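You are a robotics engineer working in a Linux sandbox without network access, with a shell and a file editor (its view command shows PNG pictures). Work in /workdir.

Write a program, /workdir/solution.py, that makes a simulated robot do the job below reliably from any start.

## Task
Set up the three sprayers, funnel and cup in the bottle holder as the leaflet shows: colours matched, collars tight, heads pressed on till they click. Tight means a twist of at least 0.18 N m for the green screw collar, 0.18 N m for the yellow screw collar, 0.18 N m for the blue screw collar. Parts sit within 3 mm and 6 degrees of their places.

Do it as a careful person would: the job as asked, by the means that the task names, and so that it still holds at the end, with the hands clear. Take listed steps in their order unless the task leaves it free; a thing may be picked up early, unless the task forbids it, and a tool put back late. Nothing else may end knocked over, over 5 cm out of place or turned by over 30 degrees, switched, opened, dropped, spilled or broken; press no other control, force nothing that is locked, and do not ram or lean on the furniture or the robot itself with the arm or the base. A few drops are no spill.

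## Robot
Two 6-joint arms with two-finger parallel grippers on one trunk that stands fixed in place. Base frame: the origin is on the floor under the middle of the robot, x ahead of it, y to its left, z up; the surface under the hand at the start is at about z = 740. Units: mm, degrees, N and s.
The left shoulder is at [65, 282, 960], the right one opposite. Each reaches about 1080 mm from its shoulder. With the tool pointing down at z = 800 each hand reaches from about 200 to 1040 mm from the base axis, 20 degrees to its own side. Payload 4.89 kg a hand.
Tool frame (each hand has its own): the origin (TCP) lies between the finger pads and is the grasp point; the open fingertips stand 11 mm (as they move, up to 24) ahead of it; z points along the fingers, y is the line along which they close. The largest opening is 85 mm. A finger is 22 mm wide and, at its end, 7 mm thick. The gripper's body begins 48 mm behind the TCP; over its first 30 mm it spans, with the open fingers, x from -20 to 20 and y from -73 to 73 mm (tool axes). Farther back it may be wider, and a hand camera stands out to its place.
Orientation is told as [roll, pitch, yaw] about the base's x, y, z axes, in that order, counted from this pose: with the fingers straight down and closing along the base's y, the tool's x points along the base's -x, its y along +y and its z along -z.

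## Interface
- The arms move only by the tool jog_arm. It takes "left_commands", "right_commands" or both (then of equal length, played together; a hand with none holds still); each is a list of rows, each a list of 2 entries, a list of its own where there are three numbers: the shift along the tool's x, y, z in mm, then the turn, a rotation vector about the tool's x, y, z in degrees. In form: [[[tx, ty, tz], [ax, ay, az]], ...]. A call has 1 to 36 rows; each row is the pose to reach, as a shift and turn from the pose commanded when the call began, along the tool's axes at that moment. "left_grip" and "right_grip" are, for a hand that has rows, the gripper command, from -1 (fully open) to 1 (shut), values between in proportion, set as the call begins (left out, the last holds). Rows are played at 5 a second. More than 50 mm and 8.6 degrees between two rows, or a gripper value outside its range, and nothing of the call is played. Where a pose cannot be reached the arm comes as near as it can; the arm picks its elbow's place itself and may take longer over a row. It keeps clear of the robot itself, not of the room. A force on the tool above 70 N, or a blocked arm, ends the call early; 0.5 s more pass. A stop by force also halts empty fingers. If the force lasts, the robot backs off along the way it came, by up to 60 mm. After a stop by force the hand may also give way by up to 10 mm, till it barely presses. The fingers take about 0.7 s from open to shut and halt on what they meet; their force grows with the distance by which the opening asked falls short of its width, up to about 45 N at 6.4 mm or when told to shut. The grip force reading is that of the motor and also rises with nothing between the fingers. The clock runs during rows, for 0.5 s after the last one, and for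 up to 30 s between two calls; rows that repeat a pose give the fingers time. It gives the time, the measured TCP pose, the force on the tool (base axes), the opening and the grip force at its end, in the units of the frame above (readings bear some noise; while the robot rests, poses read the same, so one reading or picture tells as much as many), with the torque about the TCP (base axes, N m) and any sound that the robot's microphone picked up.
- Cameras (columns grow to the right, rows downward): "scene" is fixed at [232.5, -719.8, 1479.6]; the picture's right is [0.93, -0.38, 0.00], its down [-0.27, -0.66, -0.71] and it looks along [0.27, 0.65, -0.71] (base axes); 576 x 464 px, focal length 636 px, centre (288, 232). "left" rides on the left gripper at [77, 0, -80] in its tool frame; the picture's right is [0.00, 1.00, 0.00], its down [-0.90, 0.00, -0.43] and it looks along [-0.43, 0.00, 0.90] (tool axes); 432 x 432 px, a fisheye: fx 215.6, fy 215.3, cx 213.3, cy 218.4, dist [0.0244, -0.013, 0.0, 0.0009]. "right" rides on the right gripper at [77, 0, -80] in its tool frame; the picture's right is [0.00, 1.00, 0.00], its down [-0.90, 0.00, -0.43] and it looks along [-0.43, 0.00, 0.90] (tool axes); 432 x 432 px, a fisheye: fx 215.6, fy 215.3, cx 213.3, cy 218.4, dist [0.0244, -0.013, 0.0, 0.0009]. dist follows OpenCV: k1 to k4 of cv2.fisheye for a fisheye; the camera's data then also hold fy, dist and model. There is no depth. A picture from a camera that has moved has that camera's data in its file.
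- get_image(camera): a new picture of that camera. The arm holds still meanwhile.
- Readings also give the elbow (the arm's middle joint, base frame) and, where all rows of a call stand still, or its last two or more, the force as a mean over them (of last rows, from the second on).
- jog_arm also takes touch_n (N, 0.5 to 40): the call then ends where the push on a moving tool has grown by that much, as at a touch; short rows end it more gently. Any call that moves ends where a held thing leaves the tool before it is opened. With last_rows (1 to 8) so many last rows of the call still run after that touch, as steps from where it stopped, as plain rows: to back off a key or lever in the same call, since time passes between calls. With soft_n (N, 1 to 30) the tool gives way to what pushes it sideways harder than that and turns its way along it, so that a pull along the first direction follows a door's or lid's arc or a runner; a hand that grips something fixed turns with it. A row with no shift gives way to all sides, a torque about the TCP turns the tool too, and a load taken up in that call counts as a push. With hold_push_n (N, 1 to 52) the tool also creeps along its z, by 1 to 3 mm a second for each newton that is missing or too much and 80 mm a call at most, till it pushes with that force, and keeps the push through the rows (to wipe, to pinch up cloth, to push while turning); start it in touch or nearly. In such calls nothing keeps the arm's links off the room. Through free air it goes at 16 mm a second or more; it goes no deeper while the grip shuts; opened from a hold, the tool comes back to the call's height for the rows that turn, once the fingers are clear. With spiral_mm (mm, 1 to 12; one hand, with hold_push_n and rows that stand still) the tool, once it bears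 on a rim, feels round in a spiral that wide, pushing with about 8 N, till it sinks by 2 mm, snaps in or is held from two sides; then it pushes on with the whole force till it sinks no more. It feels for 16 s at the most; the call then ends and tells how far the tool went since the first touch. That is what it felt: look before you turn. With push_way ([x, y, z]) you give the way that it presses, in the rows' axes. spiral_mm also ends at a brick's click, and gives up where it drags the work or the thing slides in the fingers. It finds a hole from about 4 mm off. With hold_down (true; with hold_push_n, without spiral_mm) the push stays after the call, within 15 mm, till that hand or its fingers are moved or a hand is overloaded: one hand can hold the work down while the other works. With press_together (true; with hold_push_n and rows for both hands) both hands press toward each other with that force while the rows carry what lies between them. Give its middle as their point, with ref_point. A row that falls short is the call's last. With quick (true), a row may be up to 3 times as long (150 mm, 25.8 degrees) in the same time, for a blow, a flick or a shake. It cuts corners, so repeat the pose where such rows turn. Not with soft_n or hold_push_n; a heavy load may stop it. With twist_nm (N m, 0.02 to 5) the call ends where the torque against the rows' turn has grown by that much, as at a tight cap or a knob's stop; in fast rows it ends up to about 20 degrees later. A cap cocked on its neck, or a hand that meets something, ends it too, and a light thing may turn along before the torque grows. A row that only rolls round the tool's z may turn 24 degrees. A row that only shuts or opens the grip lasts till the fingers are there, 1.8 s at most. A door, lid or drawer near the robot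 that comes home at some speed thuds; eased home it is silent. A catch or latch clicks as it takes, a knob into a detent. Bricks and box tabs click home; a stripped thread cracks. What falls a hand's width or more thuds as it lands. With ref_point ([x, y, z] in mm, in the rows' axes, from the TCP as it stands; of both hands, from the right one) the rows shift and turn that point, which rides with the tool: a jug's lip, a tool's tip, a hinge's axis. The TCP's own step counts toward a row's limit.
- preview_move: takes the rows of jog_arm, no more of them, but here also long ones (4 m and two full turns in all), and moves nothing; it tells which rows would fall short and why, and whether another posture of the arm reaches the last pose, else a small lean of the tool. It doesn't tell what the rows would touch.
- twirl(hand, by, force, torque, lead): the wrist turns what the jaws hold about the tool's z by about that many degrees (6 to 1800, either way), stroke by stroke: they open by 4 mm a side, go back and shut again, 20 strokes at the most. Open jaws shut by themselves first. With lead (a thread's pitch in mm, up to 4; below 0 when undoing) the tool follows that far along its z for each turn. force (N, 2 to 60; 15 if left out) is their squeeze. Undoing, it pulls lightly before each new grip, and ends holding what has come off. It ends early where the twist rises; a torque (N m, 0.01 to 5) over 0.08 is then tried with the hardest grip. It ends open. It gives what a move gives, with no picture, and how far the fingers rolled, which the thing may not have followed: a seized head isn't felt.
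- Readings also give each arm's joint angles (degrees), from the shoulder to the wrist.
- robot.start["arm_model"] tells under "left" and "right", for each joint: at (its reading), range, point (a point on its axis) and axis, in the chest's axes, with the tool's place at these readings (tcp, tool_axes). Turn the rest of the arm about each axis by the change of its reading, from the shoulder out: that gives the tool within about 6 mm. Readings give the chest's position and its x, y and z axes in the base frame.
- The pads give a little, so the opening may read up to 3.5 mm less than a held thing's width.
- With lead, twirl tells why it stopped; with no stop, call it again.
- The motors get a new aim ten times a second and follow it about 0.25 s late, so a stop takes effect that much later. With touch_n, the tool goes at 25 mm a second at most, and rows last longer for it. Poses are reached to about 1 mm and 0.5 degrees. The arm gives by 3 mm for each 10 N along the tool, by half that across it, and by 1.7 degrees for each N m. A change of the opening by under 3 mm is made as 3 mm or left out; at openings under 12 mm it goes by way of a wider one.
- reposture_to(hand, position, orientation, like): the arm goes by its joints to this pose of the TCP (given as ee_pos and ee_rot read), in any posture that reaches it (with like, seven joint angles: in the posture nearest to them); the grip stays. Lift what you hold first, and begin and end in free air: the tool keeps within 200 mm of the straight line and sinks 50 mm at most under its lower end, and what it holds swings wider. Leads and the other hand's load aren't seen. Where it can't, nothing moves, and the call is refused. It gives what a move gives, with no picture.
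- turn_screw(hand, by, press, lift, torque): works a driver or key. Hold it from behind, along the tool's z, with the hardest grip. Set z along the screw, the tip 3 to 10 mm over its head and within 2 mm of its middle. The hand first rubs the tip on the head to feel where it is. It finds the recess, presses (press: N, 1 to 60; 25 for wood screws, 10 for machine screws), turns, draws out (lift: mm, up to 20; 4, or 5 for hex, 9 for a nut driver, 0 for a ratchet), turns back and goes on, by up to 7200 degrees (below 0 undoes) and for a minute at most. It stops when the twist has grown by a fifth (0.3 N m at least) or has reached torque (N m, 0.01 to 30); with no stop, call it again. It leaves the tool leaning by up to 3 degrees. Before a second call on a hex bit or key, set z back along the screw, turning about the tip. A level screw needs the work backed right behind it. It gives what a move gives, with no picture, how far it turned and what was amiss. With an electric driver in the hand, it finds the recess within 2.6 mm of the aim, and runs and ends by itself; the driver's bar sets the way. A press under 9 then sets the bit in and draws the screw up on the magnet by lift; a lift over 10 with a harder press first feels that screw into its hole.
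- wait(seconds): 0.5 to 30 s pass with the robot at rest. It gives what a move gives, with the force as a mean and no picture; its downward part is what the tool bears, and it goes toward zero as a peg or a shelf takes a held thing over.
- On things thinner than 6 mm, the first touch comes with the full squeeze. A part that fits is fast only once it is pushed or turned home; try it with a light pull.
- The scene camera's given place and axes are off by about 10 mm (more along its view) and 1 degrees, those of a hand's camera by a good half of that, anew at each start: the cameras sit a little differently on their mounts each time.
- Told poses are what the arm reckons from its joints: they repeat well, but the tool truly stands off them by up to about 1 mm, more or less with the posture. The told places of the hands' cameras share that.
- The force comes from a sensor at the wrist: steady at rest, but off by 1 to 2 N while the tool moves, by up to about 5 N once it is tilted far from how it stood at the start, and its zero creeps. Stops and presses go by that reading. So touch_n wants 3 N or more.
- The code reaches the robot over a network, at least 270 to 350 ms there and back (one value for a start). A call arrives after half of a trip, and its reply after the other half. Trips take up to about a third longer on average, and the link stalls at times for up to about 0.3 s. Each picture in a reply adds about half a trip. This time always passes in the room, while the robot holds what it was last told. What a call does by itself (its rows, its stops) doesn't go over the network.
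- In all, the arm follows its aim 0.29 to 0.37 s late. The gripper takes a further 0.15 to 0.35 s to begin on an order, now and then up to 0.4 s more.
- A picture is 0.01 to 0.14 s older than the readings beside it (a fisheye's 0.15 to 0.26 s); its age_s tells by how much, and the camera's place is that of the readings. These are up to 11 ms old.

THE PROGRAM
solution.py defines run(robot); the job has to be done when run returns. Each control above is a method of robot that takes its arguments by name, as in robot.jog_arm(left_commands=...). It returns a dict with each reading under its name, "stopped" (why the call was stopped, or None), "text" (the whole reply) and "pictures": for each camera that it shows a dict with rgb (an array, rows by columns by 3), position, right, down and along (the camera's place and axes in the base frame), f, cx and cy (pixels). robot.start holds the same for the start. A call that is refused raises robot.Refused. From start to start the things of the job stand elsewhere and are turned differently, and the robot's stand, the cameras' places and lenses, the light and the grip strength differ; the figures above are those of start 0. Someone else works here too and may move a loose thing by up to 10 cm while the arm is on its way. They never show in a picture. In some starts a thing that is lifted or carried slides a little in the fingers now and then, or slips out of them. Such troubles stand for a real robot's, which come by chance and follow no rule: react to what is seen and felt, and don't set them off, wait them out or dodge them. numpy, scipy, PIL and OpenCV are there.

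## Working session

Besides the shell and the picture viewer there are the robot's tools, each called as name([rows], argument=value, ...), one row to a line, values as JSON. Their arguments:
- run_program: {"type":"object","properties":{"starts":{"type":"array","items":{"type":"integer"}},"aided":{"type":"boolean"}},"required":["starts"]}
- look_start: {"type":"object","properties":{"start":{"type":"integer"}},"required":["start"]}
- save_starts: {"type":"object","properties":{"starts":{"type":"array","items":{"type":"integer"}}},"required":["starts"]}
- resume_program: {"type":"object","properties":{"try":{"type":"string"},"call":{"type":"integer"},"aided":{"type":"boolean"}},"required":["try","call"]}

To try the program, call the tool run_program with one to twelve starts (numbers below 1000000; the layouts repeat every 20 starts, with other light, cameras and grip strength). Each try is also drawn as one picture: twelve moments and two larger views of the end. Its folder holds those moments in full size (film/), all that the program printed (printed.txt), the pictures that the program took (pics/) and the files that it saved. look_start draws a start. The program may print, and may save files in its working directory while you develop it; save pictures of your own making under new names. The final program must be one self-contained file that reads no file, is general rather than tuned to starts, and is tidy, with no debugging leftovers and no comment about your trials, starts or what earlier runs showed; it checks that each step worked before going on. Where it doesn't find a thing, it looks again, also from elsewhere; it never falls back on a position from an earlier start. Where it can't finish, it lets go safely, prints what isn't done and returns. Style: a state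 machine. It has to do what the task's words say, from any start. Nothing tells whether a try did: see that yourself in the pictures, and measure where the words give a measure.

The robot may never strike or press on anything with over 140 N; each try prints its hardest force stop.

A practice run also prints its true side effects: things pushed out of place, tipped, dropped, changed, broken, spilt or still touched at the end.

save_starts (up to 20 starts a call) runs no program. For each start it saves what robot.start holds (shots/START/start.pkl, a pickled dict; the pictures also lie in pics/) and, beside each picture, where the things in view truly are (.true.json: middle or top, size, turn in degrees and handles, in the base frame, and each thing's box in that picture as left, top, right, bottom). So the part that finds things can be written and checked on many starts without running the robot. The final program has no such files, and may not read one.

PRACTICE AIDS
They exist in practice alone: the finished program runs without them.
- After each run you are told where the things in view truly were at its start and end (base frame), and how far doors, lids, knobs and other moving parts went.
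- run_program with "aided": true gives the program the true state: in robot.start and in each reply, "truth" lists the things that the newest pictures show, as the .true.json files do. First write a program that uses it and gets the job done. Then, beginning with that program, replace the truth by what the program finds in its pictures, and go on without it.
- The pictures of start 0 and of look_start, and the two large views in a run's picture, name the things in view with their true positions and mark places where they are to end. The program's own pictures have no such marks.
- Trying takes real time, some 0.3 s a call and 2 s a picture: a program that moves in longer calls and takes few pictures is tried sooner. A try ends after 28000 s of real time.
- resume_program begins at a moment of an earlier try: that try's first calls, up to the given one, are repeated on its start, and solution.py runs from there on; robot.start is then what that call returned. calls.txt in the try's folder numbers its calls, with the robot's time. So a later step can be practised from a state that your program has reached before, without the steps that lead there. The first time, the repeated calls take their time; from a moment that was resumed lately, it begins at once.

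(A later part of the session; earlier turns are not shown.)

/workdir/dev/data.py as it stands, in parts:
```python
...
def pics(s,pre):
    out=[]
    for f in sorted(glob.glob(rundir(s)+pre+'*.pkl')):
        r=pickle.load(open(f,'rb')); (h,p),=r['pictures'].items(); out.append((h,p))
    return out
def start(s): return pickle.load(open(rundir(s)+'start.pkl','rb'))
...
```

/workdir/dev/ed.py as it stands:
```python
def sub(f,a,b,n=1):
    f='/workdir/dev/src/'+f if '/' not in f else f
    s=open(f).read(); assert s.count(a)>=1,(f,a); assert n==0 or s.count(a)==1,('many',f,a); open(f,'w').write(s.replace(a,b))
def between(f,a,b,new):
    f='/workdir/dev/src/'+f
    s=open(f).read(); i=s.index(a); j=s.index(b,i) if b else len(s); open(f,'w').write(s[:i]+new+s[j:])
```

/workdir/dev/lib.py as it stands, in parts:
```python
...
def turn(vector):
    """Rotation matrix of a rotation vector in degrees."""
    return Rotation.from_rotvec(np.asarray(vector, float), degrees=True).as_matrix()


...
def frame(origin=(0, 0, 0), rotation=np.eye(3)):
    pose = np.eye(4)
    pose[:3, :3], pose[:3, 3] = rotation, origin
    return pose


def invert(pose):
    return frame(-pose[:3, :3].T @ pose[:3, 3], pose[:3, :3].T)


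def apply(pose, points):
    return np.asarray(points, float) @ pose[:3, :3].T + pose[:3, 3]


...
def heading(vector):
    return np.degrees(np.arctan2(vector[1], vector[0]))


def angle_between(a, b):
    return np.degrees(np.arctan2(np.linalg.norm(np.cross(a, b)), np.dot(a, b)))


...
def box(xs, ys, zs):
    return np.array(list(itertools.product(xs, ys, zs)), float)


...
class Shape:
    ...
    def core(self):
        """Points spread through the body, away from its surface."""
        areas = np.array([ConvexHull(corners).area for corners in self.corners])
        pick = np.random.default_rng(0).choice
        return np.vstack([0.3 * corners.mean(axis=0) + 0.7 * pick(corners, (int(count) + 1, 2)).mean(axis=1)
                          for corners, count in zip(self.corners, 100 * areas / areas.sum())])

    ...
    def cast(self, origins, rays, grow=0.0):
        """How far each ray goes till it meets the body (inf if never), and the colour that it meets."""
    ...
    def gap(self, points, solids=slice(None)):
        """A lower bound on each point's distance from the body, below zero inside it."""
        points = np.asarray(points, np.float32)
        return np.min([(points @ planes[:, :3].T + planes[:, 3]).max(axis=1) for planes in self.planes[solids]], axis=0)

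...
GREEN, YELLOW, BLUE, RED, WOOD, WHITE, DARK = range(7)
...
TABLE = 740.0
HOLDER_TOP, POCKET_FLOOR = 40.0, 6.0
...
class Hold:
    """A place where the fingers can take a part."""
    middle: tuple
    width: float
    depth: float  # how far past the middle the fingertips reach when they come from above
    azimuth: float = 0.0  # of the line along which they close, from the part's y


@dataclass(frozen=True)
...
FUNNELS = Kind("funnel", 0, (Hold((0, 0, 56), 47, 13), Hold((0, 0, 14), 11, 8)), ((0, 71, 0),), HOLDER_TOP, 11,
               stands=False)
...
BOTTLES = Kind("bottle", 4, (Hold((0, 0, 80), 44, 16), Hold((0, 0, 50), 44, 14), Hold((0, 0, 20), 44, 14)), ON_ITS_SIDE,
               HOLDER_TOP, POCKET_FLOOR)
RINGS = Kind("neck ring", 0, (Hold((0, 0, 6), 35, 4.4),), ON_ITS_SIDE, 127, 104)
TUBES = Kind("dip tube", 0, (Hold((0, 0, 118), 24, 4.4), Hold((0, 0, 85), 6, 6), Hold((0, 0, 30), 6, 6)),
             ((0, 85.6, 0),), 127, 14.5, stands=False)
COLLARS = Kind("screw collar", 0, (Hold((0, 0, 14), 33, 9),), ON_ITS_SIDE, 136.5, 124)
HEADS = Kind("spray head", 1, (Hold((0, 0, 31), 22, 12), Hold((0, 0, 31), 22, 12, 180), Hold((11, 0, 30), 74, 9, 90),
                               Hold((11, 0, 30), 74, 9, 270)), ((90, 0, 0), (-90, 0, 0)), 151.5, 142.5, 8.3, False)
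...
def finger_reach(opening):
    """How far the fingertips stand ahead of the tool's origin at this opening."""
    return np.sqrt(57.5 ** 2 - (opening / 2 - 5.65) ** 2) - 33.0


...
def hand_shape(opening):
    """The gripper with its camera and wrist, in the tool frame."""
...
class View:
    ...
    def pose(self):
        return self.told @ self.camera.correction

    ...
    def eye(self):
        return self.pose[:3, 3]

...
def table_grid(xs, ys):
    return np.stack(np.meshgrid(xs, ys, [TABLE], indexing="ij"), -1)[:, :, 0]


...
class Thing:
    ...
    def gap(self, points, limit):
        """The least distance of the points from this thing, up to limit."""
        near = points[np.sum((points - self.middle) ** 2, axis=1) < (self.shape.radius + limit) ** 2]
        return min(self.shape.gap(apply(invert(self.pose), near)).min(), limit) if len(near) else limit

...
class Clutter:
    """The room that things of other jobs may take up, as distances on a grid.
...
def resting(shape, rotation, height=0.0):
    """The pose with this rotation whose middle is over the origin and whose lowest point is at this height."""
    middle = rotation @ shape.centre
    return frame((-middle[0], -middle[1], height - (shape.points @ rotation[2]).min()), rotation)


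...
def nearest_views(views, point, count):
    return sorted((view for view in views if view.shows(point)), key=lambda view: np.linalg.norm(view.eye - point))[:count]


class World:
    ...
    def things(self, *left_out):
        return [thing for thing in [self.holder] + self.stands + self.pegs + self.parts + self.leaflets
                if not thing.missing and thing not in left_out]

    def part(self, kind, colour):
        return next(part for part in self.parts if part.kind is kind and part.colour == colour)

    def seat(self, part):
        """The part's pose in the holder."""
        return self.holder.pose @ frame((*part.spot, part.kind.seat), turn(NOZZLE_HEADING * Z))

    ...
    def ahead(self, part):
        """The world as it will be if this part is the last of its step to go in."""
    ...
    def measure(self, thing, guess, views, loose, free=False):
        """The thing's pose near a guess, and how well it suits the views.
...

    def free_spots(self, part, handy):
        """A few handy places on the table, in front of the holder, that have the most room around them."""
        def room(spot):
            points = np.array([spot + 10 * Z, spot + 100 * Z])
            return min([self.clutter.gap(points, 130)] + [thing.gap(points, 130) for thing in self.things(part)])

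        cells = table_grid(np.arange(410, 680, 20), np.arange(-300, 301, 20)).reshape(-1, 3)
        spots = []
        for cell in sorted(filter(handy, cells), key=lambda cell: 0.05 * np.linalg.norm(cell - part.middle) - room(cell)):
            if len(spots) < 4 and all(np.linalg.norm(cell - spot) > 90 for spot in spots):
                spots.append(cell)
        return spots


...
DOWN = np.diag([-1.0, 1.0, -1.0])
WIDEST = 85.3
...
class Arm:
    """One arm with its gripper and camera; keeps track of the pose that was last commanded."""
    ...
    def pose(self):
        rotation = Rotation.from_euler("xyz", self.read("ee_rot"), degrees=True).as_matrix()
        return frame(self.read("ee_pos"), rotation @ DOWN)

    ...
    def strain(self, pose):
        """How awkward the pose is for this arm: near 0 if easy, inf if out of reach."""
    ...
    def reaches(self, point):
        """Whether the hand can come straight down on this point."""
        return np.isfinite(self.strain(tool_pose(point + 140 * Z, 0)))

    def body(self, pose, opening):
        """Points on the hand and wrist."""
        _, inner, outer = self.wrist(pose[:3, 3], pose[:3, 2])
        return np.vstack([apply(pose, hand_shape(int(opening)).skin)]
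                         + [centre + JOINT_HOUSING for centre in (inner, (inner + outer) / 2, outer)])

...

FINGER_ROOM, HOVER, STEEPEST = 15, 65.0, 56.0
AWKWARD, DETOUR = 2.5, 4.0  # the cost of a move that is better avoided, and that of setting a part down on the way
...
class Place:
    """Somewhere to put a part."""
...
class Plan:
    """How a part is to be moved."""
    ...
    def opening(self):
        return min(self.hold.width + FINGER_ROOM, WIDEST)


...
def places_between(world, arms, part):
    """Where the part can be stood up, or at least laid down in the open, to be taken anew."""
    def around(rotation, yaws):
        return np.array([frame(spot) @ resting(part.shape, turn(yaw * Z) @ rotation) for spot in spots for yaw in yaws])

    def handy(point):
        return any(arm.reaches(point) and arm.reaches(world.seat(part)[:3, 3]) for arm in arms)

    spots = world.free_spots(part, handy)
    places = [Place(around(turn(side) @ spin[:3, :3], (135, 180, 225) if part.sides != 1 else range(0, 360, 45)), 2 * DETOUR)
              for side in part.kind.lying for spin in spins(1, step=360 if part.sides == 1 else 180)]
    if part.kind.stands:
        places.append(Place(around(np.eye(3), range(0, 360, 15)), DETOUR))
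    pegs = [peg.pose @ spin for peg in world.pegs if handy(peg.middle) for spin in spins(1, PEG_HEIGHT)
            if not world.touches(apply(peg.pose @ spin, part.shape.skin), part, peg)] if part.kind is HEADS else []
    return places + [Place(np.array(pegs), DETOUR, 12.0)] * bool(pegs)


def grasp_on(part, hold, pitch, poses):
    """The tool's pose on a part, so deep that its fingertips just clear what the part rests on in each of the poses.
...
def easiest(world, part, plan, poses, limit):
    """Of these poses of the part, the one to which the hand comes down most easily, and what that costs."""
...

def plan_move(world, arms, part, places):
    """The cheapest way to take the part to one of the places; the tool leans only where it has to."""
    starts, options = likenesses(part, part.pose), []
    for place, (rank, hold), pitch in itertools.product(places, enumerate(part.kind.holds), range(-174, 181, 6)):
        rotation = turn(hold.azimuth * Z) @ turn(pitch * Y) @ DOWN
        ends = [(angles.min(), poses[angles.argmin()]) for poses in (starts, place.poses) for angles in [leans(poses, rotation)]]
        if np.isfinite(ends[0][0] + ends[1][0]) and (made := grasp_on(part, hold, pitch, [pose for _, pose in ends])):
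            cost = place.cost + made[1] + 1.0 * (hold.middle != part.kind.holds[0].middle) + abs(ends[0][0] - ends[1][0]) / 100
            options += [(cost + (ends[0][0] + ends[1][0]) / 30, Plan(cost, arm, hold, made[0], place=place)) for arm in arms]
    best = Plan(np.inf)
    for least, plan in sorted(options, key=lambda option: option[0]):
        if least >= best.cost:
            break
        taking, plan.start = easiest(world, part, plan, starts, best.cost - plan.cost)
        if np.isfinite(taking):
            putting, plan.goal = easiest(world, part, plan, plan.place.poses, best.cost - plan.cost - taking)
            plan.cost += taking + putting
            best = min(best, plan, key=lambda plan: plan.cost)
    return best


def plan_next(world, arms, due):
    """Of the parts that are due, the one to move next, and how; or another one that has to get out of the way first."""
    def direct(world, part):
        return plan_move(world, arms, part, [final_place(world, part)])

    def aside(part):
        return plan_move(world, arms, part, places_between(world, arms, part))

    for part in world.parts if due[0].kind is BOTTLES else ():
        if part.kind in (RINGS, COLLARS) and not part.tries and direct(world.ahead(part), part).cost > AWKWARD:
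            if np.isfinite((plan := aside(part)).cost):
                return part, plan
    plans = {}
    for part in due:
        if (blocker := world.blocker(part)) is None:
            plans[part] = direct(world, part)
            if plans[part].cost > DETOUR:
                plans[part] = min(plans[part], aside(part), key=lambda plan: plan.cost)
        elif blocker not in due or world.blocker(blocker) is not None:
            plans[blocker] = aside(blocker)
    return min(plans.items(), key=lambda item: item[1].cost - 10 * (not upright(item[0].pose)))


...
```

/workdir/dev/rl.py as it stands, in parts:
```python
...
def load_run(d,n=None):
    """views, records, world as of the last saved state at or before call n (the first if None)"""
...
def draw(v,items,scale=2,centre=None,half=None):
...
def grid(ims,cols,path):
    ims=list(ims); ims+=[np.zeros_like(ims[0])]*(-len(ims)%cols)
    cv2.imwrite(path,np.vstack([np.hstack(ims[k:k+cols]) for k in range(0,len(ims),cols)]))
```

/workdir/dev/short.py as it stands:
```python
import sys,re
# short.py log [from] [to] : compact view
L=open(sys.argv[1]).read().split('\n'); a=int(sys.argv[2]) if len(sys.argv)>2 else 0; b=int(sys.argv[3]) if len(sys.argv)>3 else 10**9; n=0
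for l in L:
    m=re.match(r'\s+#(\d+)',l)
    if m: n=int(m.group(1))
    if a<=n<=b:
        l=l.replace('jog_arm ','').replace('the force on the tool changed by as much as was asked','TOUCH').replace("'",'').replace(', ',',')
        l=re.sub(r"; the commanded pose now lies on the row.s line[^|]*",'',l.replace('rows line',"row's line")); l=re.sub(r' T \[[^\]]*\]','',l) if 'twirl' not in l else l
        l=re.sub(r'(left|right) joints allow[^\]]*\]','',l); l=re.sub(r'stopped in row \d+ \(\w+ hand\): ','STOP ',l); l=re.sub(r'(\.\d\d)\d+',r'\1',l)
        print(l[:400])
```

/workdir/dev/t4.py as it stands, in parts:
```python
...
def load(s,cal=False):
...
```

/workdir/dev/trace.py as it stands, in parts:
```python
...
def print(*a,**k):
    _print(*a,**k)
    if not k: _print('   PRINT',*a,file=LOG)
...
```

```bash
cd /workdir/dev && for d in 015_start12 015_start18 015_start27 014_start3; do n=$(grep -n "not in the fingers" ../runs/$d/log.txt | tail -1 | cut -d: -f1); echo == $d; sed -n "$((n-12)),$((n+40))p" ../runs/$d/log.txt | grep -E "^[A-Z]|believed|PRINT|plan|op " | grep -v "picture" | cut -c1-170 | awk 'NR<=11 || /believed|plan/' | head -15; done
```

```text
== 015_start12
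APPROACH green screw collar cpu 74
   #230 jog_arm right 10 {'right_grip': -0.1254396248534584} t 715.2 [827.5, -164.4, 833.2] [-0.1, 0.2, 30.5] F [0.1, 0.0, 0.3] T [-0.02, 0.03, 0.01] op 49.6 
   believed green screw collar [ 827.4 -164.7  757.7] tilt 0  truth [828.0, -164.0, 757.0] [740.0, 775.0] yaw -14.0 tilt 0
GRIP green screw collar cpu 74
   #232 jog_arm right 14 {'touch_n': 6} t 719.7 [827.8, -164.4, 768.8] [-0.1, 0.2, 30.0] F [0.8, 0.5, 1.9] T [-0.08, 0.12, 0.01] op 49.6 
   #233 jog_arm right 2 {'right_grip': 1.0} t 722.1 [827.6, -164.4, 768.8] [0.0, 0.0, 30.0] F [0.3, 0.3, 1.0] T [-0.07, 0.06, 0.01] op 32.9 
   believed green screw collar [ 827.4 -164.7  757.7] tilt 0  truth [828.0, -164.0, 758.0] [740.0, 775.0] yaw -14.0 tilt 0
CARRY green screw collar cpu 74
   #235 jog_arm right 3 {} t 724.4 [827.7, -164.4, 798.9] [0.1, 0.0, 30.0] F [0.4, 1.1, 0.0] T [-0.18, 0.07, 0.0] op 32.9 
   #236 jog_arm right 17 {} t 728.0 [762.4, -28.8, 926.8] [-0.1, 0.0, 30.0] F [0.1, 0.4, 0.5] T [-0.07, 0.02, 0.01] op 0.0 heard: thud, thud | stopped in row 13 (right ha
   PRINT The green screw collar is not in the fingers.
   believed green screw collar [822.9  62.7 756.9] tilt 90  truth [824.0, 63.0, 757.0] [734.0, 779.0] yaw 59.0 tilt 90
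   plan green screw collar 8.2 left pick [819.8  64.5 771.4] hold 0 leans [0, 0] place 8.0 [422.4 112.4 756.6] tilt 90
   believed green screw collar [823.   62.7 756.9] tilt 90  truth [824.0, 63.0, 757.0] [734.0, 779.0] yaw 59.0 tilt 90
   believed green screw collar [823.   62.7 756.9] tilt 90  truth [823.0, 63.0, 757.0] [734.0, 779.0] yaw 59.0 tilt 90
== 015_start18
   believed blue neck ring [680.9 -92.2 849. ] tilt 0  truth [680.0, -91.0, 849.0] [844.0, 854.0] yaw 12.0 tilt 0
CHOOSE blue neck ring cpu 69
CHOOSE blue neck ring cpu 69
   plan yellow neck ring 0.11 left pick [375.5  21.  764.7] hold 0 leans [0, 0] place 0.0 [680.8  -0.7 844. ] tilt 0
APPROACH yellow neck ring cpu 69
   #127 jog_arm right 22 {} t 348.6 [449.9, -450.3, 1100.3] [0.1, -0.2, 0.1] F [0.6, -0.2, -0.5] T [0.05, 0.1, -0.02] op 50.1 
   #128 jog_arm left 26 {'left_grip': -0.17233294255568588} t 355.3 [375.8, 20.6, 828.8] [0.3, 0.2, -30.1] F [0.5, 0.2, 0.3] T [-0.03, 0.08, 0.0] op 50.1 
   believed yellow neck ring [375.6  21.3 744.8] tilt 0  truth [375.0, 22.0, 745.0] [740.0, 750.0] yaw -8.0 tilt 0
GRIP yellow neck ring cpu 69
   #130 jog_arm left 13 {'touch_n': 6} t 359.5 [376.1, 21.4, 764.3] [-0.1, -0.1, -30.1] F [1.0, 0.6, 0.4] T [-0.08, 0.14, 0.0] op 50.1 
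   #131 jog_arm left 2 {'left_grip': 1.0} t 361.5 [376.0, 21.4, 764.2] [-0.2, -0.1, -30.1] F [0.9, 0.5, 0.4] T [-0.07, 0.13, 0.0] op 0.0 
   believed yellow neck ring [336.2  64.8 746.2] tilt 0  truth [336.0, 65.0, 745.0] [740.0, 750.0] yaw -20.0 tilt 0
   plan yellow neck ring 0.08 left pick [336.2  64.8 766.1] hold 0 leans [0, 0] place 0.0 [680.8  -0.7 844. ] tilt 0
   believed yellow neck ring [336.1  64.5 746.1] tilt 0  truth [336.0, 65.0, 745.0] [740.0, 750.0] yaw -20.0 tilt 0
   believed yellow neck ring [336.1  64.5 746.1] tilt 0  truth [336.0, 64.0, 745.0] [740.0, 750.0] yaw -19.0 tilt 0
== 015_start27
   believed green neck ring [730.  140.2 849. ] tilt 0  truth [730.0, 140.0, 849.0] [844.0, 854.0] yaw -12.0 tilt 0
CHOOSE green neck ring cpu 67
CHOOSE green neck ring cpu 67
   plan blue neck ring 0.06 right pick [ 415.7 -118.3  765.2] hold 0 leans [0, 0] place 0.0 [729.8 -40.1 844. ] tilt 0
APPROACH blue neck ring cpu 67
   #122 jog_arm left 21 {} t 316.8 [450.3, 448.2, 1101.7] [0.3, 0.1, 0.1] F [0.1, -0.2, -0.4] T [0.05, 0.01, -0.01] op 49.7 
   #123 jog_arm right 21 {'right_grip': -0.17233294255568588} t 322.0 [416.1, -118.1, 830.5] [0.0, 0.2, 30.1] F [-0.1, -0.5, 0.7] T [0.09, -0.03, 0.03] op 50.0 
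   believed blue neck ring [ 415.5 -118.2  745.3] tilt 0  truth [416.0, -118.0, 745.0] [740.0, 750.0] yaw 119.0 tilt 0
GRIP blue neck ring cpu 67
   #125 jog_arm right 14 {'touch_n': 6} t 326.3 [416.3, -118.0, 765.8] [0.0, 0.1, 30.1] F [0.3, -0.5, 0.8] T [0.09, 0.03, 0.03] op 50.0 
   #126 jog_arm right 2 {'right_grip': 1.0} t 328.5 [416.2, -118.1, 765.8] [0.0, 0.1, 30.1] F [0.4, -0.8, 0.6] T [0.13, 0.05, 0.02] op 0.0 
   believed blue neck ring [ 491.4 -148.6  745.9] tilt 0  truth [492.0, -149.0, 745.0] [740.0, 750.0] yaw 122.0 tilt 0
   plan blue neck ring 0.06 right pick [ 491.4 -148.6  765.9] hold 0 leans [0, 0] place 0.0 [729.8 -40.1 844. ] tilt 0
   believed blue neck ring [ 491.4 -148.4  745.9] tilt 0  truth [492.0, -149.0, 745.0] [740.0, 750.0] yaw 122.0 tilt 0
   believed blue neck ring [ 491.4 -148.4  745.9] tilt 0  truth [492.0, -149.0, 745.0] [740.0, 750.0] yaw 122.0 tilt 0
== 014_start3
APPROACH yellow neck ring cpu 79
   #153 jog_arm left 18 {'left_grip': -0.17233294255568588} t 425.6 [391.9, 153.3, 830.6] [0.2, 0.1, -15.0] F [-0.8, -0.1, 0.5] T [0.0, -0.08, 0.01] op 49.6 
   believed yellow neck ring [392.3 152.2 745.1] tilt 0  truth [392.0, 152.0, 745.0] [740.0, 750.0] yaw 24.0 tilt 0
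GRIP yellow neck ring cpu 79
   #155 jog_arm left 14 {'touch_n': 6} t 429.9 [392.0, 152.5, 765.4] [0.2, 0.1, -15.0] F [-1.0, -0.1, 0.8] T [0.0, -0.12, 0.02] op 49.6 
   #156 jog_arm left 2 {'left_grip': 1.0} t 431.8 [392.0, 152.5, 765.4] [0.2, 0.1, -15.0] F [-0.8, -0.1, 0.7] T [0.0, -0.1, 0.02] op 34.5 
   believed yellow neck ring [392.3 152.2 745.1] tilt 0  truth [392.0, 152.0, 745.0] [740.0, 750.0] yaw 24.0 tilt 0
CARRY yellow neck ring cpu 79
   #158 jog_arm left 3 {} t 433.9 [391.8, 152.3, 794.7] [0.2, 0.1, -15.0] F [-0.4, 0.0, -0.2] T [-0.02, -0.05, 0.0] op 34.5 
   #159 jog_arm left 17 {} t 436.8 [564.9, 61.6, 874.6] [0.0, 0.1, -24.5] F [-0.7, -0.1, 0.2] T [-0.01, -0.09, 0.0] op 0.0 stopped in row 11 (left hand): the held thing l
   PRINT The yellow neck ring is not in the fingers.
   believed yellow neck ring [521.2  78.6 745.2] tilt 0  truth [521.0, 78.0, 745.0] [740.0, 750.0] yaw 32.0 tilt 0
   plan yellow neck ring 0.07 left pick [521.2  78.6 765.1] hold 0 leans [0, 0] place 0.0 [680.1   0.8 844. ] tilt 0
   believed yellow neck ring [521.5  78.5 745.2] tilt 0  truth [521.0, 78.0, 745.0] [740.0, 750.0] yaw 32.0 tilt 0
   believed yellow neck ring [521.5  78.5 745.2] tilt 0  truth [522.0, 79.0, 745.0] [740.0, 750.0] yaw 32.0 tilt 0
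```

```bash
cd /workdir/dev && cat > /tmp/v.py <<'E'
from rl import *
ims=[]
for run,i0,c in (('014_start7',203,(691,37,796)),('014_start11',148,(665,43,797))):
    R=pickle.load(open('../runs/'+run+'/pics.pkl','rb')); V,R,W=load_run('../runs/'+run,R[i0]['n'])
    W0,name=pickle.load(open('cache/case_%s_green_screw_collar.pkl'%run,'rb')); p=[p for p in W0.parts if p.name==name][0]
    ims+=[draw(V[i],[(p.shape,p.pose)],3,c,50) for i in range(i0,i0+4)]
grid(ims,4,'/workdir/v/a.png')
E
PYTHONPATH=. python3 /tmp/v.py
```

```text
Traceback (most recent call last):
  File "/tmp/v.py", line 1, in <module>
    from rl import *
  File "/workdir/dev/rl.py", line 2, in <module>
    from lib import *
  File "/workdir/dev/lib.py", line 9, in <module>
    import cv2
ModuleNotFoundError: No module named 'cv2'
```

View /workdir/v/a.png

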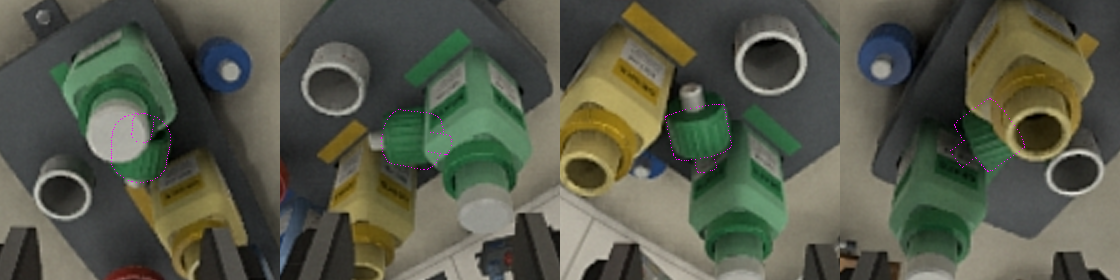

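```bash
cd /workdir && for d in runs/012_* runs/013_* runs/014_* runs/015_*; do awk -v d=$d '/^SEARCH/{s=1} /^(CHOOSE|APPROACH)/{s=0} s&&/believed/{sub(/^ +believed/,""); print substr(d,6), $0}' $d/log.txt; done | sed -E 's/\[[0-9.]+, [0-9.]+\] yaw/yaw/' | cut -c1-150
```

```text
013_start0  yellow neck ring [ 597.8 -143.5  755.6] tilt 45  truth [755.0, 182.0, 745.0] yaw 42.0 tilt 0
013_start0  yellow neck ring [807.5  93.7 757.2] tilt 90  truth [755.0, 182.0, 745.0] yaw 42.0 tilt 0
013_start1  green screw collar [508.8  88.7 755.2] tilt 135  truth [509.0, 89.0, 756.0] yaw -104.0 tilt 134
013_start1  green screw collar [490.3  77.2 756.8] tilt 90  truth [490.0, 77.0, 757.0] yaw -89.0 tilt 90
014_start10  yellow neck ring [385.3  19.5 747. ] tilt 0  truth [387.0, 21.0, 745.0] yaw 78.0 tilt 0
014_start10  yellow dip tube [660.  292.  810.9] tilt 0  truth [661.0, 293.0, 811.0] yaw -87.0 tilt 0
014_start10  green spray head [470.6 -35.4 751. ] tilt 90  truth [470.0, -35.0, 751.0] yaw -15.0 tilt 91
014_start11  funnel [516.8 -39.1 756.5] tilt 71  truth [517.0, -39.0, 756.0] yaw 145.0 tilt 70
014_start11  cup [ 482.7 -196.8  757.8] tilt 90  truth [483.0, -197.0, 758.0] yaw 136.0 tilt 90
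014_start11  blue bottle [659.9 -61.1 840.2] tilt 0  truth [660.0, -61.0, 840.0] yaw 178.0 tilt 0
014_start11  yellow dip tube [689.2  87.4 957.4] tilt 1 MISSING truth [679.0, 90.0, 816.0] yaw -88.0 tilt 0
014_start11  green screw collar [663.3  42.3 799.2] tilt 76  truth [665.0, 43.0, 797.0] yaw 143.0 tilt 90
014_start3  funnel [611.8  47.1 774.3] tilt 26  truth [611.0, 45.0, 776.0] yaw -88.0 tilt 27
014_start3  cup [ 446.2 -312.7  768.4] tilt 0  truth [446.0, -314.0, 768.0] yaw -40.0 tilt 0
014_start3  yellow neck ring [521.2  78.6 745.2] tilt 0  truth [521.0, 78.0, 745.0] yaw 32.0 tilt 0
014_start3  blue screw collar [679.2 -88.1 880.5] tilt 0  truth [679.0, -89.0, 880.0] yaw -119.0 tilt 0
014_start3  blue dip tube [679.6 -88.1 815.5] tilt 0 MISSING truth [679.0, -90.0, 816.0] yaw -121.0 tilt 0
014_start4  funnel [547.9 249.2 756.1] tilt 71  truth [549.0, 250.0, 756.0] yaw 124.0 tilt 70
014_start4  funnel [609.8 242.8 755.8] tilt 71  truth [612.0, 243.0, 756.0] yaw 84.0 tilt 70
014_start4  funnel [579.5  -3.5 789.5] tilt 61  truth [582.0, -2.0, 786.0] yaw 106.0 tilt 53
014_start4  yellow neck ring [625.8  78.8 798.5] tilt 57  truth [627.0, 79.0, 798.0] yaw 42.0 tilt 120
014_start4  green dip tube [714.1 350.2 810.7] tilt 0  truth [715.0, 351.0, 811.0] yaw -90.0 tilt 0
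014_start4  green screw collar [496.1  21.1 756.7] tilt 90  truth [497.0, 21.0, 757.0] yaw -65.0 tilt 90
014_start4  yellow screw collar [353.6  94.2 757.9] tilt 0  truth [355.0, 94.0, 757.0] yaw -53.0 tilt 0
014_start4  blue screw collar [515.   49.6 758. ] tilt 0  truth [517.0, 50.0, 757.0] yaw -147.0 tilt 0
014_start7  green bottle [819.3 214.2 762.2] tilt 90  truth [819.0, 214.0, 762.0] yaw -149.0 tilt 90
014_start7  green bottle [511.1 160.1 762.2] tilt 90  truth [511.0, 160.0, 762.0] yaw 44.0 tilt 90
014_start7  yellow bottle [734.5 366.4 761.7] tilt 90  truth [734.0, 366.0, 762.0] yaw -50.0 tilt 90
014_start7  yellow bottle [470.2  41.  761.9] tilt 90  truth [470.0, 41.0, 762.0] yaw 135.0 tilt 90
014_start7  yellow dip tube [750.5  91.7 958.9] tilt 0 MISSING truth [730.0, 141.0, 816.0] yaw -135.0 tilt 0
014_start7  blue dip tube [869.9 219.  950.7] tilt 0 MISSING truth [730.0, 141.0, 816.0] yaw -135.0 tilt 0
014_start7  green screw collar [690.9  37.  796.1] tilt 135  truth [691.0, 37.0, 796.0] yaw -139.0 tilt 134
014_start8  funnel [577.7  46.6 756.4] tilt 71  truth [578.0, 48.0, 755.0] yaw -153.0 tilt 71
014_start8  green dip tube [729.4 139.7 942.3] tilt 0 MISSING truth [702.0, 317.0, 811.0] yaw -66.0 tilt 0
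014_start8  blue screw collar [ 374.4 -110.6  755. ] tilt 90  truth [374.0, -110.0, 757.0] yaw 134.0 tilt 90
015_start12  green screw collar [822.9  62.7 756.9] tilt 90  truth [824.0, 63.0, 757.0] yaw 59.0 tilt 90
015_start12  green screw collar [408.7 102.  756.7] tilt 90  truth [409.0, 102.0, 757.0] yaw -45.0 tilt 90
015_start14  cup [ 490.7 -340.6  768. ] tilt 0  truth [490.0, -341.0, 768.0] yaw -173.0 tilt 0
015_start14  yellow neck ring [340.3  -4.8 745.1] tilt 0  truth [340.0, -5.0, 745.0] yaw 73.0 tilt 0
015_start18  yellow neck ring [336.2  64.8 746.2] tilt 0  truth [336.0, 65.0, 745.0] yaw -20.0 tilt 0
015_start27  blue neck ring [ 491.4 -148.6  745.9] tilt 0  truth [492.0, -149.0, 745.0] yaw 122.0 tilt 0
```

```bash
cd /workdir/dev && cat > /tmp/e.py <<'E'
from ed import *
sub('60_plan.py','''    return min(self.hold.width + FINGER_ROOM, WIDEST)''','''    return min(self.hold.width + self.hold.room, WIDEST)''')
sub('60_plan.py','FINGER_ROOM, HOVER, STEEPEST = 15, 65.0, 56.0','HOVER, STEEPEST = 65.0, 56.0')
sub('20_shapes.py','''    azimuth: float = 0.0  # of the line along which they close, from the part's y
''','''    azimuth: float = 0.0  # of the line along which they close, from the part's y
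    room: float = 15.0  # how much wider they open
''')
sub('60_plan.py','''def plan_next(world, arms, due):''','''def pinch(part, tips):
    """The hold that fingertips at this pose in the part's frame would get, or None if it would not last."""
    pad = apply(tips, box(np.arange(-9, 10, 3), (0,), np.arange(-14, 1, 2)))
    left, right = (100 - part.shape.cast(pad + 100 * way, np.tile(-way, (len(pad), 1)))[0] for way in (tips[:3, 1], -tips[:3, 1]))
    width = left.max() + right.max()
    firm = (left + right > width - 0.8).reshape(7, 8)[1:-1, :-1]
    if 5 < width < WIDEST - 6 and firm.any():
        return Hold(tuple(apply(tips, (0, (left.max() - right.max()) / 2, -3))), width, 3.0, room=6.0)


def plan_rescue(world, arms, part):
    """Any pinch by which a part that lies in a tight spot can be lifted out, to be laid down in the open as it is."""
    place = Place(np.array([frame(spot) @ resting(part.shape, turn(yaw * Z) @ part.pose[:3, :3])
                            for spot in world.free_spots(part, arms) for yaw in range(0, 360, 30)]), 3 * DETOUR)
    middles = part.shape.core[np.unique(np.round(part.shape.core / 14), axis=0, return_index=True)[1]]
    best = Plan(np.inf)
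    for roll, pitch in sorted(itertools.product((0, -12, 12, -24, 24), (0, -20, 20, -40, 40)), key=np.linalg.norm):
        for middle, yaw in itertools.product(middles, range(0, 360, 15)):
            rotation = part.pose[:3, :3].T @ turn(yaw * Z) @ turn(roll * X) @ turn(pitch * Y) @ DOWN
            if hold := pinch(part, frame(middle + 3 * rotation[:, 2], rotation)):
                grasp = frame(hold.middle + (hold.depth - finger_reach(hold.width)) * rotation[:, 2], rotation)
                if hand_shape(int(hold.width + hold.room)).gap(apply(invert(grasp), part.shape.skin)).min() > 0:
                    for arm in arms:
                        plan = Plan(place.cost + np.linalg.norm(hold.middle - part.shape.centre) / 30, arm, hold, grasp, place=place)
                        best = min(best, complete(world, part, plan, part.pose[None], best.cost), key=lambda plan: plan.cost)
        if np.isfinite(best.cost):
            break
    return best


def plan_next(world, arms, due):''')
sub('60_plan.py','''        taking, plan.start = easiest(world, part, plan, starts, best.cost - plan.cost)
        if np.isfinite(taking):
            putting, plan.goal = easiest(world, part, plan, plan.place.poses, best.cost - plan.cost - taking)
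            plan.cost += taking + putting
            best = min(best, plan, key=lambda plan: plan.cost)
    return best
''','''        best = min(best, complete(world, part, plan, starts, best.cost), key=lambda plan: plan.cost)
    return best
''')
sub('60_plan.py','''def plan_move(''','''def complete(world, part, plan, starts, limit):
    """Gives the plan its easiest start and goal and adds their cost, or inf if that comes to more than limit."""
    taking, plan.start = easiest(world, part, plan, starts, limit - plan.cost)
    plan.cost += taking
    if np.isfinite(taking):
        putting, plan.goal = easiest(world, part, plan, plan.place.poses, limit - plan.cost)
        plan.cost += putting
    return plan


def plan_move(''')
sub('60_plan.py','''    def handy(point):
        return any(arm.reaches(point) and arm.reaches(world.seat(part)[:3, 3]) for arm in arms)

    spots = world.free_spots(part, handy)
''','''    spots = world.free_spots(part, arms)
''')
sub('60_plan.py','if handy(peg.middle) for','if world.handy(peg.middle, part, arms) for')
sub('40_world.py','''    def free_spots(self, part, handy):''','''    def handy(self, point, part, arms):
        """Whether one of the arms reaches both this point and the part's place."""
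        return any(arm.reaches(point) and arm.reaches(self.seat(part)[:3, 3]) for arm in arms)

    def free_spots(self, part, arms):''')
sub('40_world.py','''        cells = table_grid(np.arange(410, 680, 20), np.arange(-300, 301, 20)).reshape(-1, 3)
''','''        cells = [cell for cell in table_grid(np.arange(410, 680, 20), np.arange(-300, 301, 20)).reshape(-1, 3)
                 if self.handy(cell, part, arms)]
''')
sub('40_world.py','sorted(filter(handy, cells), key','sorted(cells, key')
sub('60_plan.py','''        return plan_move(world, arms, part, places_between(world, arms, part))
''','''        plan = plan_move(world, arms, part, places_between(world, arms, part))
        return plan if np.isfinite(plan.cost) else plan_rescue(world, arms, part)
''')
E
export PYTHONPATH=$PYTHONPATH:/workdir/dev; python3 /tmp/e.py && bash build.sh && cat > t21.py <<'E'
# t21.py RUN seed count: random fallen poses near the holder, how many can be planned
from rl import *
import lib
run=sys.argv[1]; rng=np.random.default_rng(int(sys.argv[2])); arms=[Arm(Dummy,'left'),Arm(Dummy,'right')]
V,R,W0=load_run(run); W0.clutter=Clutter(V[:22],W0.things())
res={}
for k in range(int(sys.argv[3])):
    kind=[RINGS,TUBES,COLLARS,COLLARS,HEADS,FUNNELS,BOTTLES][k%7]; p0=[p for p in W0.parts if p.kind is kind][-1]
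    W=W0.ahead(p0); part=replace(p0,tries=1); W.parts=[part if p is p0 else p for p in W.parts]
    for p in W.parts: p.done = p is not part and p not in W0.parts
    for _ in range(10000):
        xy=rng.uniform((-110,-230),(140,300)) if rng.random()<.6 else rng.uniform((-60,-120),(60,120)); pos=apply(W.holder.pose,(*xy,0))
        opts=[turn(v) for v in kind.lying]+[np.eye(3)]*kind.stands+[turn(134*Y)]*(kind is COLLARS)
        rot=turn(rng.uniform(0,360)*Z)@(np.eye(3) if kind is RINGS else opts[rng.integers(len(opts))])
        h=HOLDER_TOP if abs(xy[0])<60 and abs(xy[1])<122 else 0
        part.pose=frame(pos)@resting(part.shape,rot,h+.1); pts=apply(part.pose,part.shape.skin)
        if all(t.gap(pts,1)>0 for t in W.things(part)): break
    t=time.time(); p,plan=plan_next(W,arms,[part])
    tag='inf' if np.isinf(plan.cost) else 'rescue' if plan.place.cost>=12 else 'ok'; res.setdefault(kind.name,[]).append(tag)
    if tag!='ok': print(kind.name,xy.round(),h,'tilt %.0f head %.0f'%(angle_between(rot[:,2],Z),heading(rot[:,2])),tag,'%.1f'%plan.cost,'%.0fs'%(time.time()-t),*([] if tag=='inf' else [np.round(plan.hold.middle),round(plan.hold.width),round(angle_between((plan.start@plan.grasp)[:3,2],-Z))]),flush=True)
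for k,v in res.items(): print(k,{t:v.count(t) for t in set(v)})
E
export OMP_NUM_THREADS=1; timeout 560 python3 t21.py ../runs/015_start19 1 70 > /tmp/o1 2>&1 & timeout 560 python3 t21.py ../runs/015_start17 2 70 > /tmp/o2 2>&1; wait; cat /tmp/o1 /tmp/o2
```

```text
spray head [-104.  127.] 0 tilt 90 head -119 rescue 12.3 2s [ 7.  0. 21.] 42 0
screw collar [-91.  29.] 0 tilt 134 head 77 rescue 12.9 2s [ 5.  6. 10.] 39 0
spray head [ 17. 186.] 0 tilt 90 head -164 rescue 12.3 2s [15. -0. 21.] 42 0
funnel [-73. 281.] 0 tilt 71 head 145 rescue 15.9 3s [-2. -1. 53.] 47 0
screw collar [93. 17.] 0 tilt 134 head 98 rescue 12.7 2s [ 4. -5. 10.] 39 0
spray head [ 108. -157.] 0 tilt 90 head 63 rescue 12.2 2s [12. -0.  8.] 49 0
dip tube [  0. -66.] 40.0 tilt 86 head 34 inf inf 10s
spray head [-58.   0.] 40.0 tilt 90 head 44 rescue 12.9 3s [-10.  -7.  14.] 48 0
funnel [ 16. 263.] 0 tilt 71 head 84 rescue 14.3 3s [-2. -1. 53.] 47 0
neck ring {'ok': 10}
dip tube {'ok': 9, 'inf': 1}
screw collar {'ok': 18, 'rescue': 2}
spray head {'ok': 6, 'rescue': 4}
funnel {'ok': 8, 'rescue': 2}
bottle {'ok': 10}
bottle [  55. -106.] 40.0 tilt 0 head 0 rescue 14.1 6s [ 6.  2. 21.] 34 12
screw collar [  95. -168.] 0 tilt 90 head -12 rescue 12.5 2s [ 4. 10. 18.] 35 0
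dip tube [-18.  35.] 40.0 tilt 86 head 79 inf inf 10s
neck ring [-29. -81.] 40.0 tilt 0 head 0 rescue 15.5 9s [ 1. -9.  8.] 35 20
screw collar [-28. 165.] 0 tilt 90 head 9 rescue 12.3 2s [ 4. -7. 16.] 35 0
spray head [-73. 260.] 0 tilt 90 head 143 rescue 12.3 2s [ 8.  0. 21.] 43 0
neck ring [ 92. -33.] 0 tilt 0 head 0 inf inf 16s
screw collar [-18.  -1.] 40.0 tilt 134 head 90 rescue 18.4 7s [-5.  4. 21.] 33 24
bottle [  53. -104.] 40.0 tilt 90 head -38 rescue 12.8 6s [8. 5. 5.] 33 0
screw collar [-22. -83.] 40.0 tilt 134 head 105 rescue 15.4 3s [-7.  3. 20.] 33 12
screw collar [-52.   1.] 40.0 tilt 134 head 168 rescue 12.5 2s [-0.  0. 11.] 39 0
spray head [ -23. -105.] 40.0 tilt 90 head 118 rescue 12.4 2s [-1. -0. 19.] 43 0
spray head [120.  66.] 0 tilt 90 head -125 rescue 15.4 2s [ 8. -6. 21.] 44 12
neck ring {'ok': 8, 'inf': 1, 'rescue': 1}
dip tube {'ok': 9, 'inf': 1}
screw collar {'ok': 15, 'rescue': 5}
spray head {'ok': 7, 'rescue': 3}
funnel {'ok': 10}
bottle {'ok': 8, 'rescue': 2}
```

```bash
cd /workdir/dev && cat > /tmp/v.py <<'E'
from rl import *
arms=[Arm(Dummy,'left'),Arm(Dummy,'right')]
V,R,W0=load_run('../runs/015_start17'); W0.clutter=Clutter(V[:22],W0.things())
p0=[p for p in W0.parts if p.kind is RINGS][-1]; W=W0.ahead(p0); part=replace(p0,tries=1); W.parts=[part if p is p0 else p for p in W.parts]
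part.pose=frame(apply(W.holder.pose,(92,-33,0)))@resting(part.shape,np.eye(3),.1)
print(part.pose[:3,3],[l.pose[:3,3] for l in W.leaflets])
g=grasp_on(part,RINGS.holds[0],0,[part.pose])[0]
for arm in arms:
  for yaw in range(-180,180,15):
    T=part.pose@frame(rotation=turn(yaw*Z))@g; b=arm.body(T,41)
    print(arm.side,yaw,'%.2f'%arm.strain(T),'tab %.1f'%(b[:,2].min()-TABLE),[(t.name,round(float(t.gap(b,3)),1)) for t in W.things(part) if t.gap(b,3)<3]) if arm.side=='right' else 0
E
export PYTHONPATH=$PYTHONPATH:/workdir/dev; python3 /tmp/v.py
```

```text
[842.26 -32.89 739.5 ] [array([897.95,  13.32, 739.99]), array([925.24, 669.5 , 740.  ]), array([ 926.33, -472.01,  739.98])]
right -180 0.60 tab 1.8 [('yellow bottle', -0.3), ('yellow neck ring', -0.3), ('green screw collar', -8.8)]
right -165 inf tab 1.8 [('holder', 2.6), ('green screw collar', -9.9)]
right -150 inf tab 1.8 [('holder', -1.2), ('yellow bottle', 0.8), ('green screw collar', -6.8)]
right -135 0.43 tab 1.8 [('holder', -6.1), ('yellow bottle', -10.8), ('yellow neck ring', 0.3), ('green screw collar', 1.8)]
right -120 0.30 tab 1.8 [('holder', -9.4), ('yellow bottle', -14.0), ('blue bottle', 2.8), ('yellow neck ring', -0.1)]
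right -105 0.28 tab 1.8 [('holder', -10.2), ('yellow bottle', -15.2), ('yellow neck ring', -1.5)]
right -90 0.27 tab 1.8 [('holder', -8.5), ('yellow bottle', -3.0)]
right -75 0.26 tab 1.8 [('holder', -10.2)]
right -60 0.24 tab 1.8 [('holder', -9.4), ('yellow bottle', 2.6), ('blue bottle', -6.4)]
right -45 0.24 tab 1.8 [('holder', -6.2), ('yellow bottle', -5.9), ('blue bottle', -7.1), ('yellow neck ring', -1.5), ('green screw collar', 2.2)]
right -30 0.23 tab 1.8 [('holder', -1.2), ('yellow bottle', -5.9), ('blue bottle', -2.0), ('yellow neck ring', -1.8), ('green screw collar', -6.4)]
right -15 0.22 tab 1.8 [('holder', 2.5), ('yellow bottle', -7.8), ('yellow neck ring', -0.3), ('green screw collar', -9.9)]
right 0 0.22 tab 1.8 [('yellow bottle', 1.7), ('yellow neck ring', 0.5), ('green screw collar', -8.7)]
right 15 0.22 tab 1.8 [('holder', 2.6), ('green screw collar', -10.7)]
right 30 0.22 tab 1.8 [('holder', -1.2), ('yellow bottle', 0.7), ('blue bottle', -6.9), ('green screw collar', -6.8)]
right 45 0.22 tab 1.8 [('holder', -6.1), ('yellow bottle', -14.0), ('blue bottle', -3.4), ('yellow neck ring', -0.8), ('green screw collar', 1.8)]
right 60 0.23 tab 1.8 [('holder', -9.4), ('yellow bottle', -15.6), ('blue bottle', -2.2), ('yellow neck ring', -0.8)]
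right 75 0.23 tab 1.8 [('holder', -10.2), ('yellow bottle', -14.8), ('yellow neck ring', -1.3)]
right 90 0.24 tab 1.8 [('holder', -8.5), ('yellow bottle', -3.0)]
right 105 0.25 tab 1.8 [('holder', -10.2)]
right 120 0.26 tab 1.8 [('holder', -9.4), ('yellow bottle', 1.7), ('blue bottle', -6.8)]
right 135 0.28 tab 1.8 [('holder', -6.2), ('yellow bottle', -2.0), ('blue bottle', -5.5), ('yellow neck ring', 0.2), ('green screw collar', 2.2)]
right 150 0.30 tab 1.8 [('holder', -1.2), ('yellow bottle', -0.3), ('blue bottle', -2.3), ('yellow neck ring', 0.2), ('green screw collar', -6.4)]
right 165 0.35 tab 1.8 [('holder', 2.5), ('yellow bottle', -1.9), ('yellow neck ring', -2.0), ('green screw collar', -10.6)]
```

```bash
cd /workdir && grep -h "twirl" runs/01[345]_*/log.txt | grep -o "fingers rolled.*" | sed -E 's/fingers rolled: ([0-9.]+)/\1/' | sort -n | awk 'NR<=3||NR>=60||NR%15==0'; grep -h "twirl" runs/015_start12/calls.txt | head -2; grep -h "heard" runs/015_*/log.txt | grep -o "heard: [a-z, ]*" | sort | uniq -c; python3 dev/short.py runs/015_start14/log.txt 47 110 | grep -vE "^   #" | cut -c1-170 | head -50
```

```text
713.0 | strokes: 7 | stopped: the twist at the wrist rose to the torque asked for
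715.0 | strokes: 7 | stopped: the twist at the wrist rose to the torque asked for
719.0 | strokes: 7 | stopped: the twist at the wrist rose to the torque asked for
728.0 | strokes: 7 | stopped: the twist at the wrist rose to the torque asked for
737.0 | strokes: 7 | stopped: the twist at the wrist rose to the torque asked for
741.0 | strokes: 7 | stopped: the twist at the wrist rose to the torque asked for
752.0 | strokes: 7 | stopped: the twist at the wrist rose to the torque asked for
753.0 | strokes: 7 | stopped: the twist at the wrist rose to the torque asked for
765.0 | strokes: 7 | stopped: the twist at the wrist rose to the torque asked for
207 604.8 s twirl
226 708.2 s twirl
     36 heard: snap 
      1 heard: thud, thud 
CHOOSE  cpu 60
SEARCH cup cpu 60
   believed cup [ 490.7 -340.6  768. ] tilt 0  truth [490.0,-341.0,768.0] [740.0,796.0] yaw -173.0 tilt 0
CHOOSE cup cpu 110
   plan funnel 0.0 right pick [ 437.8 -112.7  804.2] hold 0 leans [0,0] place 0.0 [ 613.7 -144.8  751. ] tilt 0
APPROACH funnel cpu 110
   believed funnel [ 437.8 -113.   770.9] tilt 0  truth [437.0,-113.0,771.0] [740.0,802.0] yaw 15.0 tilt 0
GRIP funnel cpu 110
   believed funnel [ 437.8 -113.   770.9] tilt 0  truth [437.0,-113.0,771.0] [740.0,802.0] yaw 15.0 tilt 0
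CARRY funnel cpu 110
ALIGN funnel cpu 110
   believed funnel [ 614.5 -144.   825.9] tilt 0  truth [613.0,-145.0,826.0] [795.0,857.0] yaw 0.0 tilt 0
INSERT funnel cpu 110
RELEASE funnel cpu 110
CHECK funnel cpu 111
   believed funnel [ 612.9 -143.9  782.4] tilt 0  truth [613.0,-145.0,782.0] [751.0,814.0] yaw 0.0 tilt 1
CHOOSE funnel cpu 111
CHOOSE funnel cpu 111
   plan cup 0.03 right pick [ 490.7 -340.6  800.3] hold 0 leans [0,0] place 0.0 [613.7 -54.8 746. ] tilt 0
APPROACH cup cpu 111
   believed cup [ 491.1 -340.1  768. ] tilt 0  truth [490.0,-341.0,768.0] [740.0,796.0] yaw -173.0 tilt 0
GRIP cup cpu 111
   believed cup [ 491.1 -340.1  768. ] tilt 0  truth [490.0,-340.0,768.0] [740.0,796.0] yaw -172.0 tilt 0
CARRY cup cpu 111
ALIGN cup cpu 111
   believed cup [614.6 -54.2 822.2] tilt 0  truth [613.0,-55.0,822.0] [794.0,850.0] yaw -157.0 tilt 0
INSERT cup cpu 111
RELEASE cup cpu 111
CHECK cup cpu 111
   believed cup [614.1 -53.8 774. ] tilt 0  truth [614.0,-55.0,774.0] [746.0,802.0] yaw -157.0 tilt 0
CHOOSE cup cpu 111
CHOOSE cup cpu 111
   plan green screw collar 4.0 right pick [ 739.3 -187.   768.6] hold 0 leans [0,0] place 4.0 [ 450.  -140.   739.3] tilt 0
APPROACH green screw collar cpu 113
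   believed green screw collar [ 739.4 -185.8  757.7] tilt 0  truth [739.0,-186.0,757.0] [740.0,775.0] yaw -47.0 tilt 0
GRIP green screw collar cpu 114
   believed green screw collar [ 739.4 -185.8  757.7] tilt 0  truth [739.0,-186.0,758.0] [740.0,775.0] yaw -47.0 tilt 0
CARRY green screw collar cpu 114
ALIGN green screw collar cpu 114
   believed green screw collar [ 450.9 -140.1  771.2] tilt 0  truth [450.0,-141.0,771.0] [753.0,789.0] yaw -32.0 tilt 0
INSERT green screw collar cpu 114
RELEASE green screw collar cpu 114
CHECK green screw collar cpu 114
   believed green screw collar [ 449.4 -139.8  756.9] tilt 0  truth [449.0,-140.0,757.0] [740.0,775.0] yaw -32.0 tilt 0
CHOOSE green screw collar cpu 114
   plan blue bottle 0.06 right pick [443.3  -9.7 825.9] hold 0 leans [0,0] place 0.0 [ 680.6 -189.8  746. ] tilt 0
APPROACH blue bottle cpu 115
   believed blue bottle [443.2  -9.7 800.2] tilt 0  truth [443.0,-10.0,800.0] [740.0,861.0] yaw 154.0 tilt 0
GRIP blue bottle cpu 115
   believed blue bottle [443.2  -9.7 800.2] tilt 0  truth [443.0,-10.0,800.0] [740.0,861.0] yaw 154.0 tilt 0
```

```bash
cd /workdir && grep -B6 -A12 "no longer" runs/015_start14/log.txt | cut -c1-200; cd dev; cat > /tmp/v.py <<'E'
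from rl import *
run='../runs/015_start14'
V,R,W=load_run(run); ring=W.part(RINGS,YELLOW); print(ring.pose[:3,3],ring.missing)
i=[i for i,r in enumerate(R) if r['state']=='APPROACH' and r['part']==ring.name]; print(i)
ims=[draw(V[i[0]],[(ring.shape,ring.pose)],1)]
for c in (ring.middle,np.array([340,-5,745]),np.array([490,-341,768])):
    ims+=[cv2.resize(draw(v,[(ring.shape,ring.pose)],3,c,36),(432,432)) for v in nearest_views(V[:22],c,2)]
    print(c,[round(np.linalg.norm(v.eye-c)) for v in nearest_views(V[:22],c,4)])
grid(ims,4,'/workdir/v/a.png')
for c in ([340,-5,740],): print(W.measure(ring,frame(c),V[:22],4)[1],W.measure(ring,ring.pose,V[:22],4)[1])
cup=W.parts[1]; print(W.measure(cup,frame([490,-341,740]),V[:22],4)[1])
E
export PYTHONPATH=$PYTHONPATH:/workdir/dev; python3 /tmp/v.py
```

```text
   plan yellow neck ring 1.9 right pick [ 569.5 -124.4  813.7] hold 0 leans [34, 12] place 0.0 [680.7 -99.8 844. ] tilt 45
APPROACH yellow neck ring cpu 119
   #143 jog_arm left 15 {} t 419.6 [560.5, 184.9, 1008.6] [0.1, 0.0, -9.1] F [-1.5, -0.3, 0.7] T [0.04, -0.21, 0.02] op 58.8 
   #144 jog_arm left 14 {} t 423.5 [450.1, 449.3, 1100.7] [-0.2, -0.1, -0.2] F [-0.4, -0.4, 0.8] T [0.05, -0.06, 0.02] op 58.8 
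   #145 jog_arm right 20 {'right_grip': -0.17233294255568588} t 428.9 [569.1, -123.6, 878.8] [-12.6, 31.4, -19.4] F [-0.3, 0.0, 0.1] T [0.0, -0.03, 0.01] op 50.0 
   #146 picture 54 right
   PRINT The yellow neck ring is no longer where it was.
   believed yellow neck ring [ 557.3 -125.1  795.6] tilt 45 MISSING truth [340.0, -5.0, 745.0] [740.0, 750.0] yaw 73.0 tilt 0
CHOOSE yellow neck ring cpu 119
SEARCH yellow neck ring cpu 119
   #147 jog_arm right 22 {} t 435.0 [584.8, -77.6, 939.0] [0.1, -14.8, -119.8] F [0.2, -0.9, -0.6] T [0.05, 0.05, -0.03] op 50.0 
   #148 picture 55 right
   #149 jog_arm right 15 {} t 439.6 [518.0, -86.1, 938.9] [0.2, -14.7, -45.1] F [1.0, -0.4, 0.4] T [0.06, 0.15, -0.02] op 50.0 
   #150 picture 56 right
   #151 jog_arm right 20 {} t 445.1 [518.1, -163.6, 939.1] [-0.2, -15.0, 44.9] F [0.3, 0.2, 0.7] T [-0.06, 0.08, 0.0] op 50.0 
   #152 picture 57 right
   #153 jog_arm right 16 {} t 449.9 [584.6, -172.9, 939.1] [0.2, -15.0, 119.8] F [0.0, -0.1, -0.2] T [-0.01, 0.0, 0.0] op 50.0 
   #154 picture 58 right
   #155 jog_arm right 25 {} t 458.6 [473.8, -62.5, 939.2] [-0.7, 7.8, -3.0] F [0.3, -0.5, -0.3] T [0.08, 0.06, 0.0] op 50.0 Traceback (most recent call last):
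  File "/tmp/v.py", line 3, in <module>
    V,R,W=load_run(run); ring=W.part(RINGS,YELLOW); print(ring.pose[:3,3],ring.missing)
                                                          ~~~~~~~~~^^^^^^
TypeError: 'NoneType' object is not subscriptable
```

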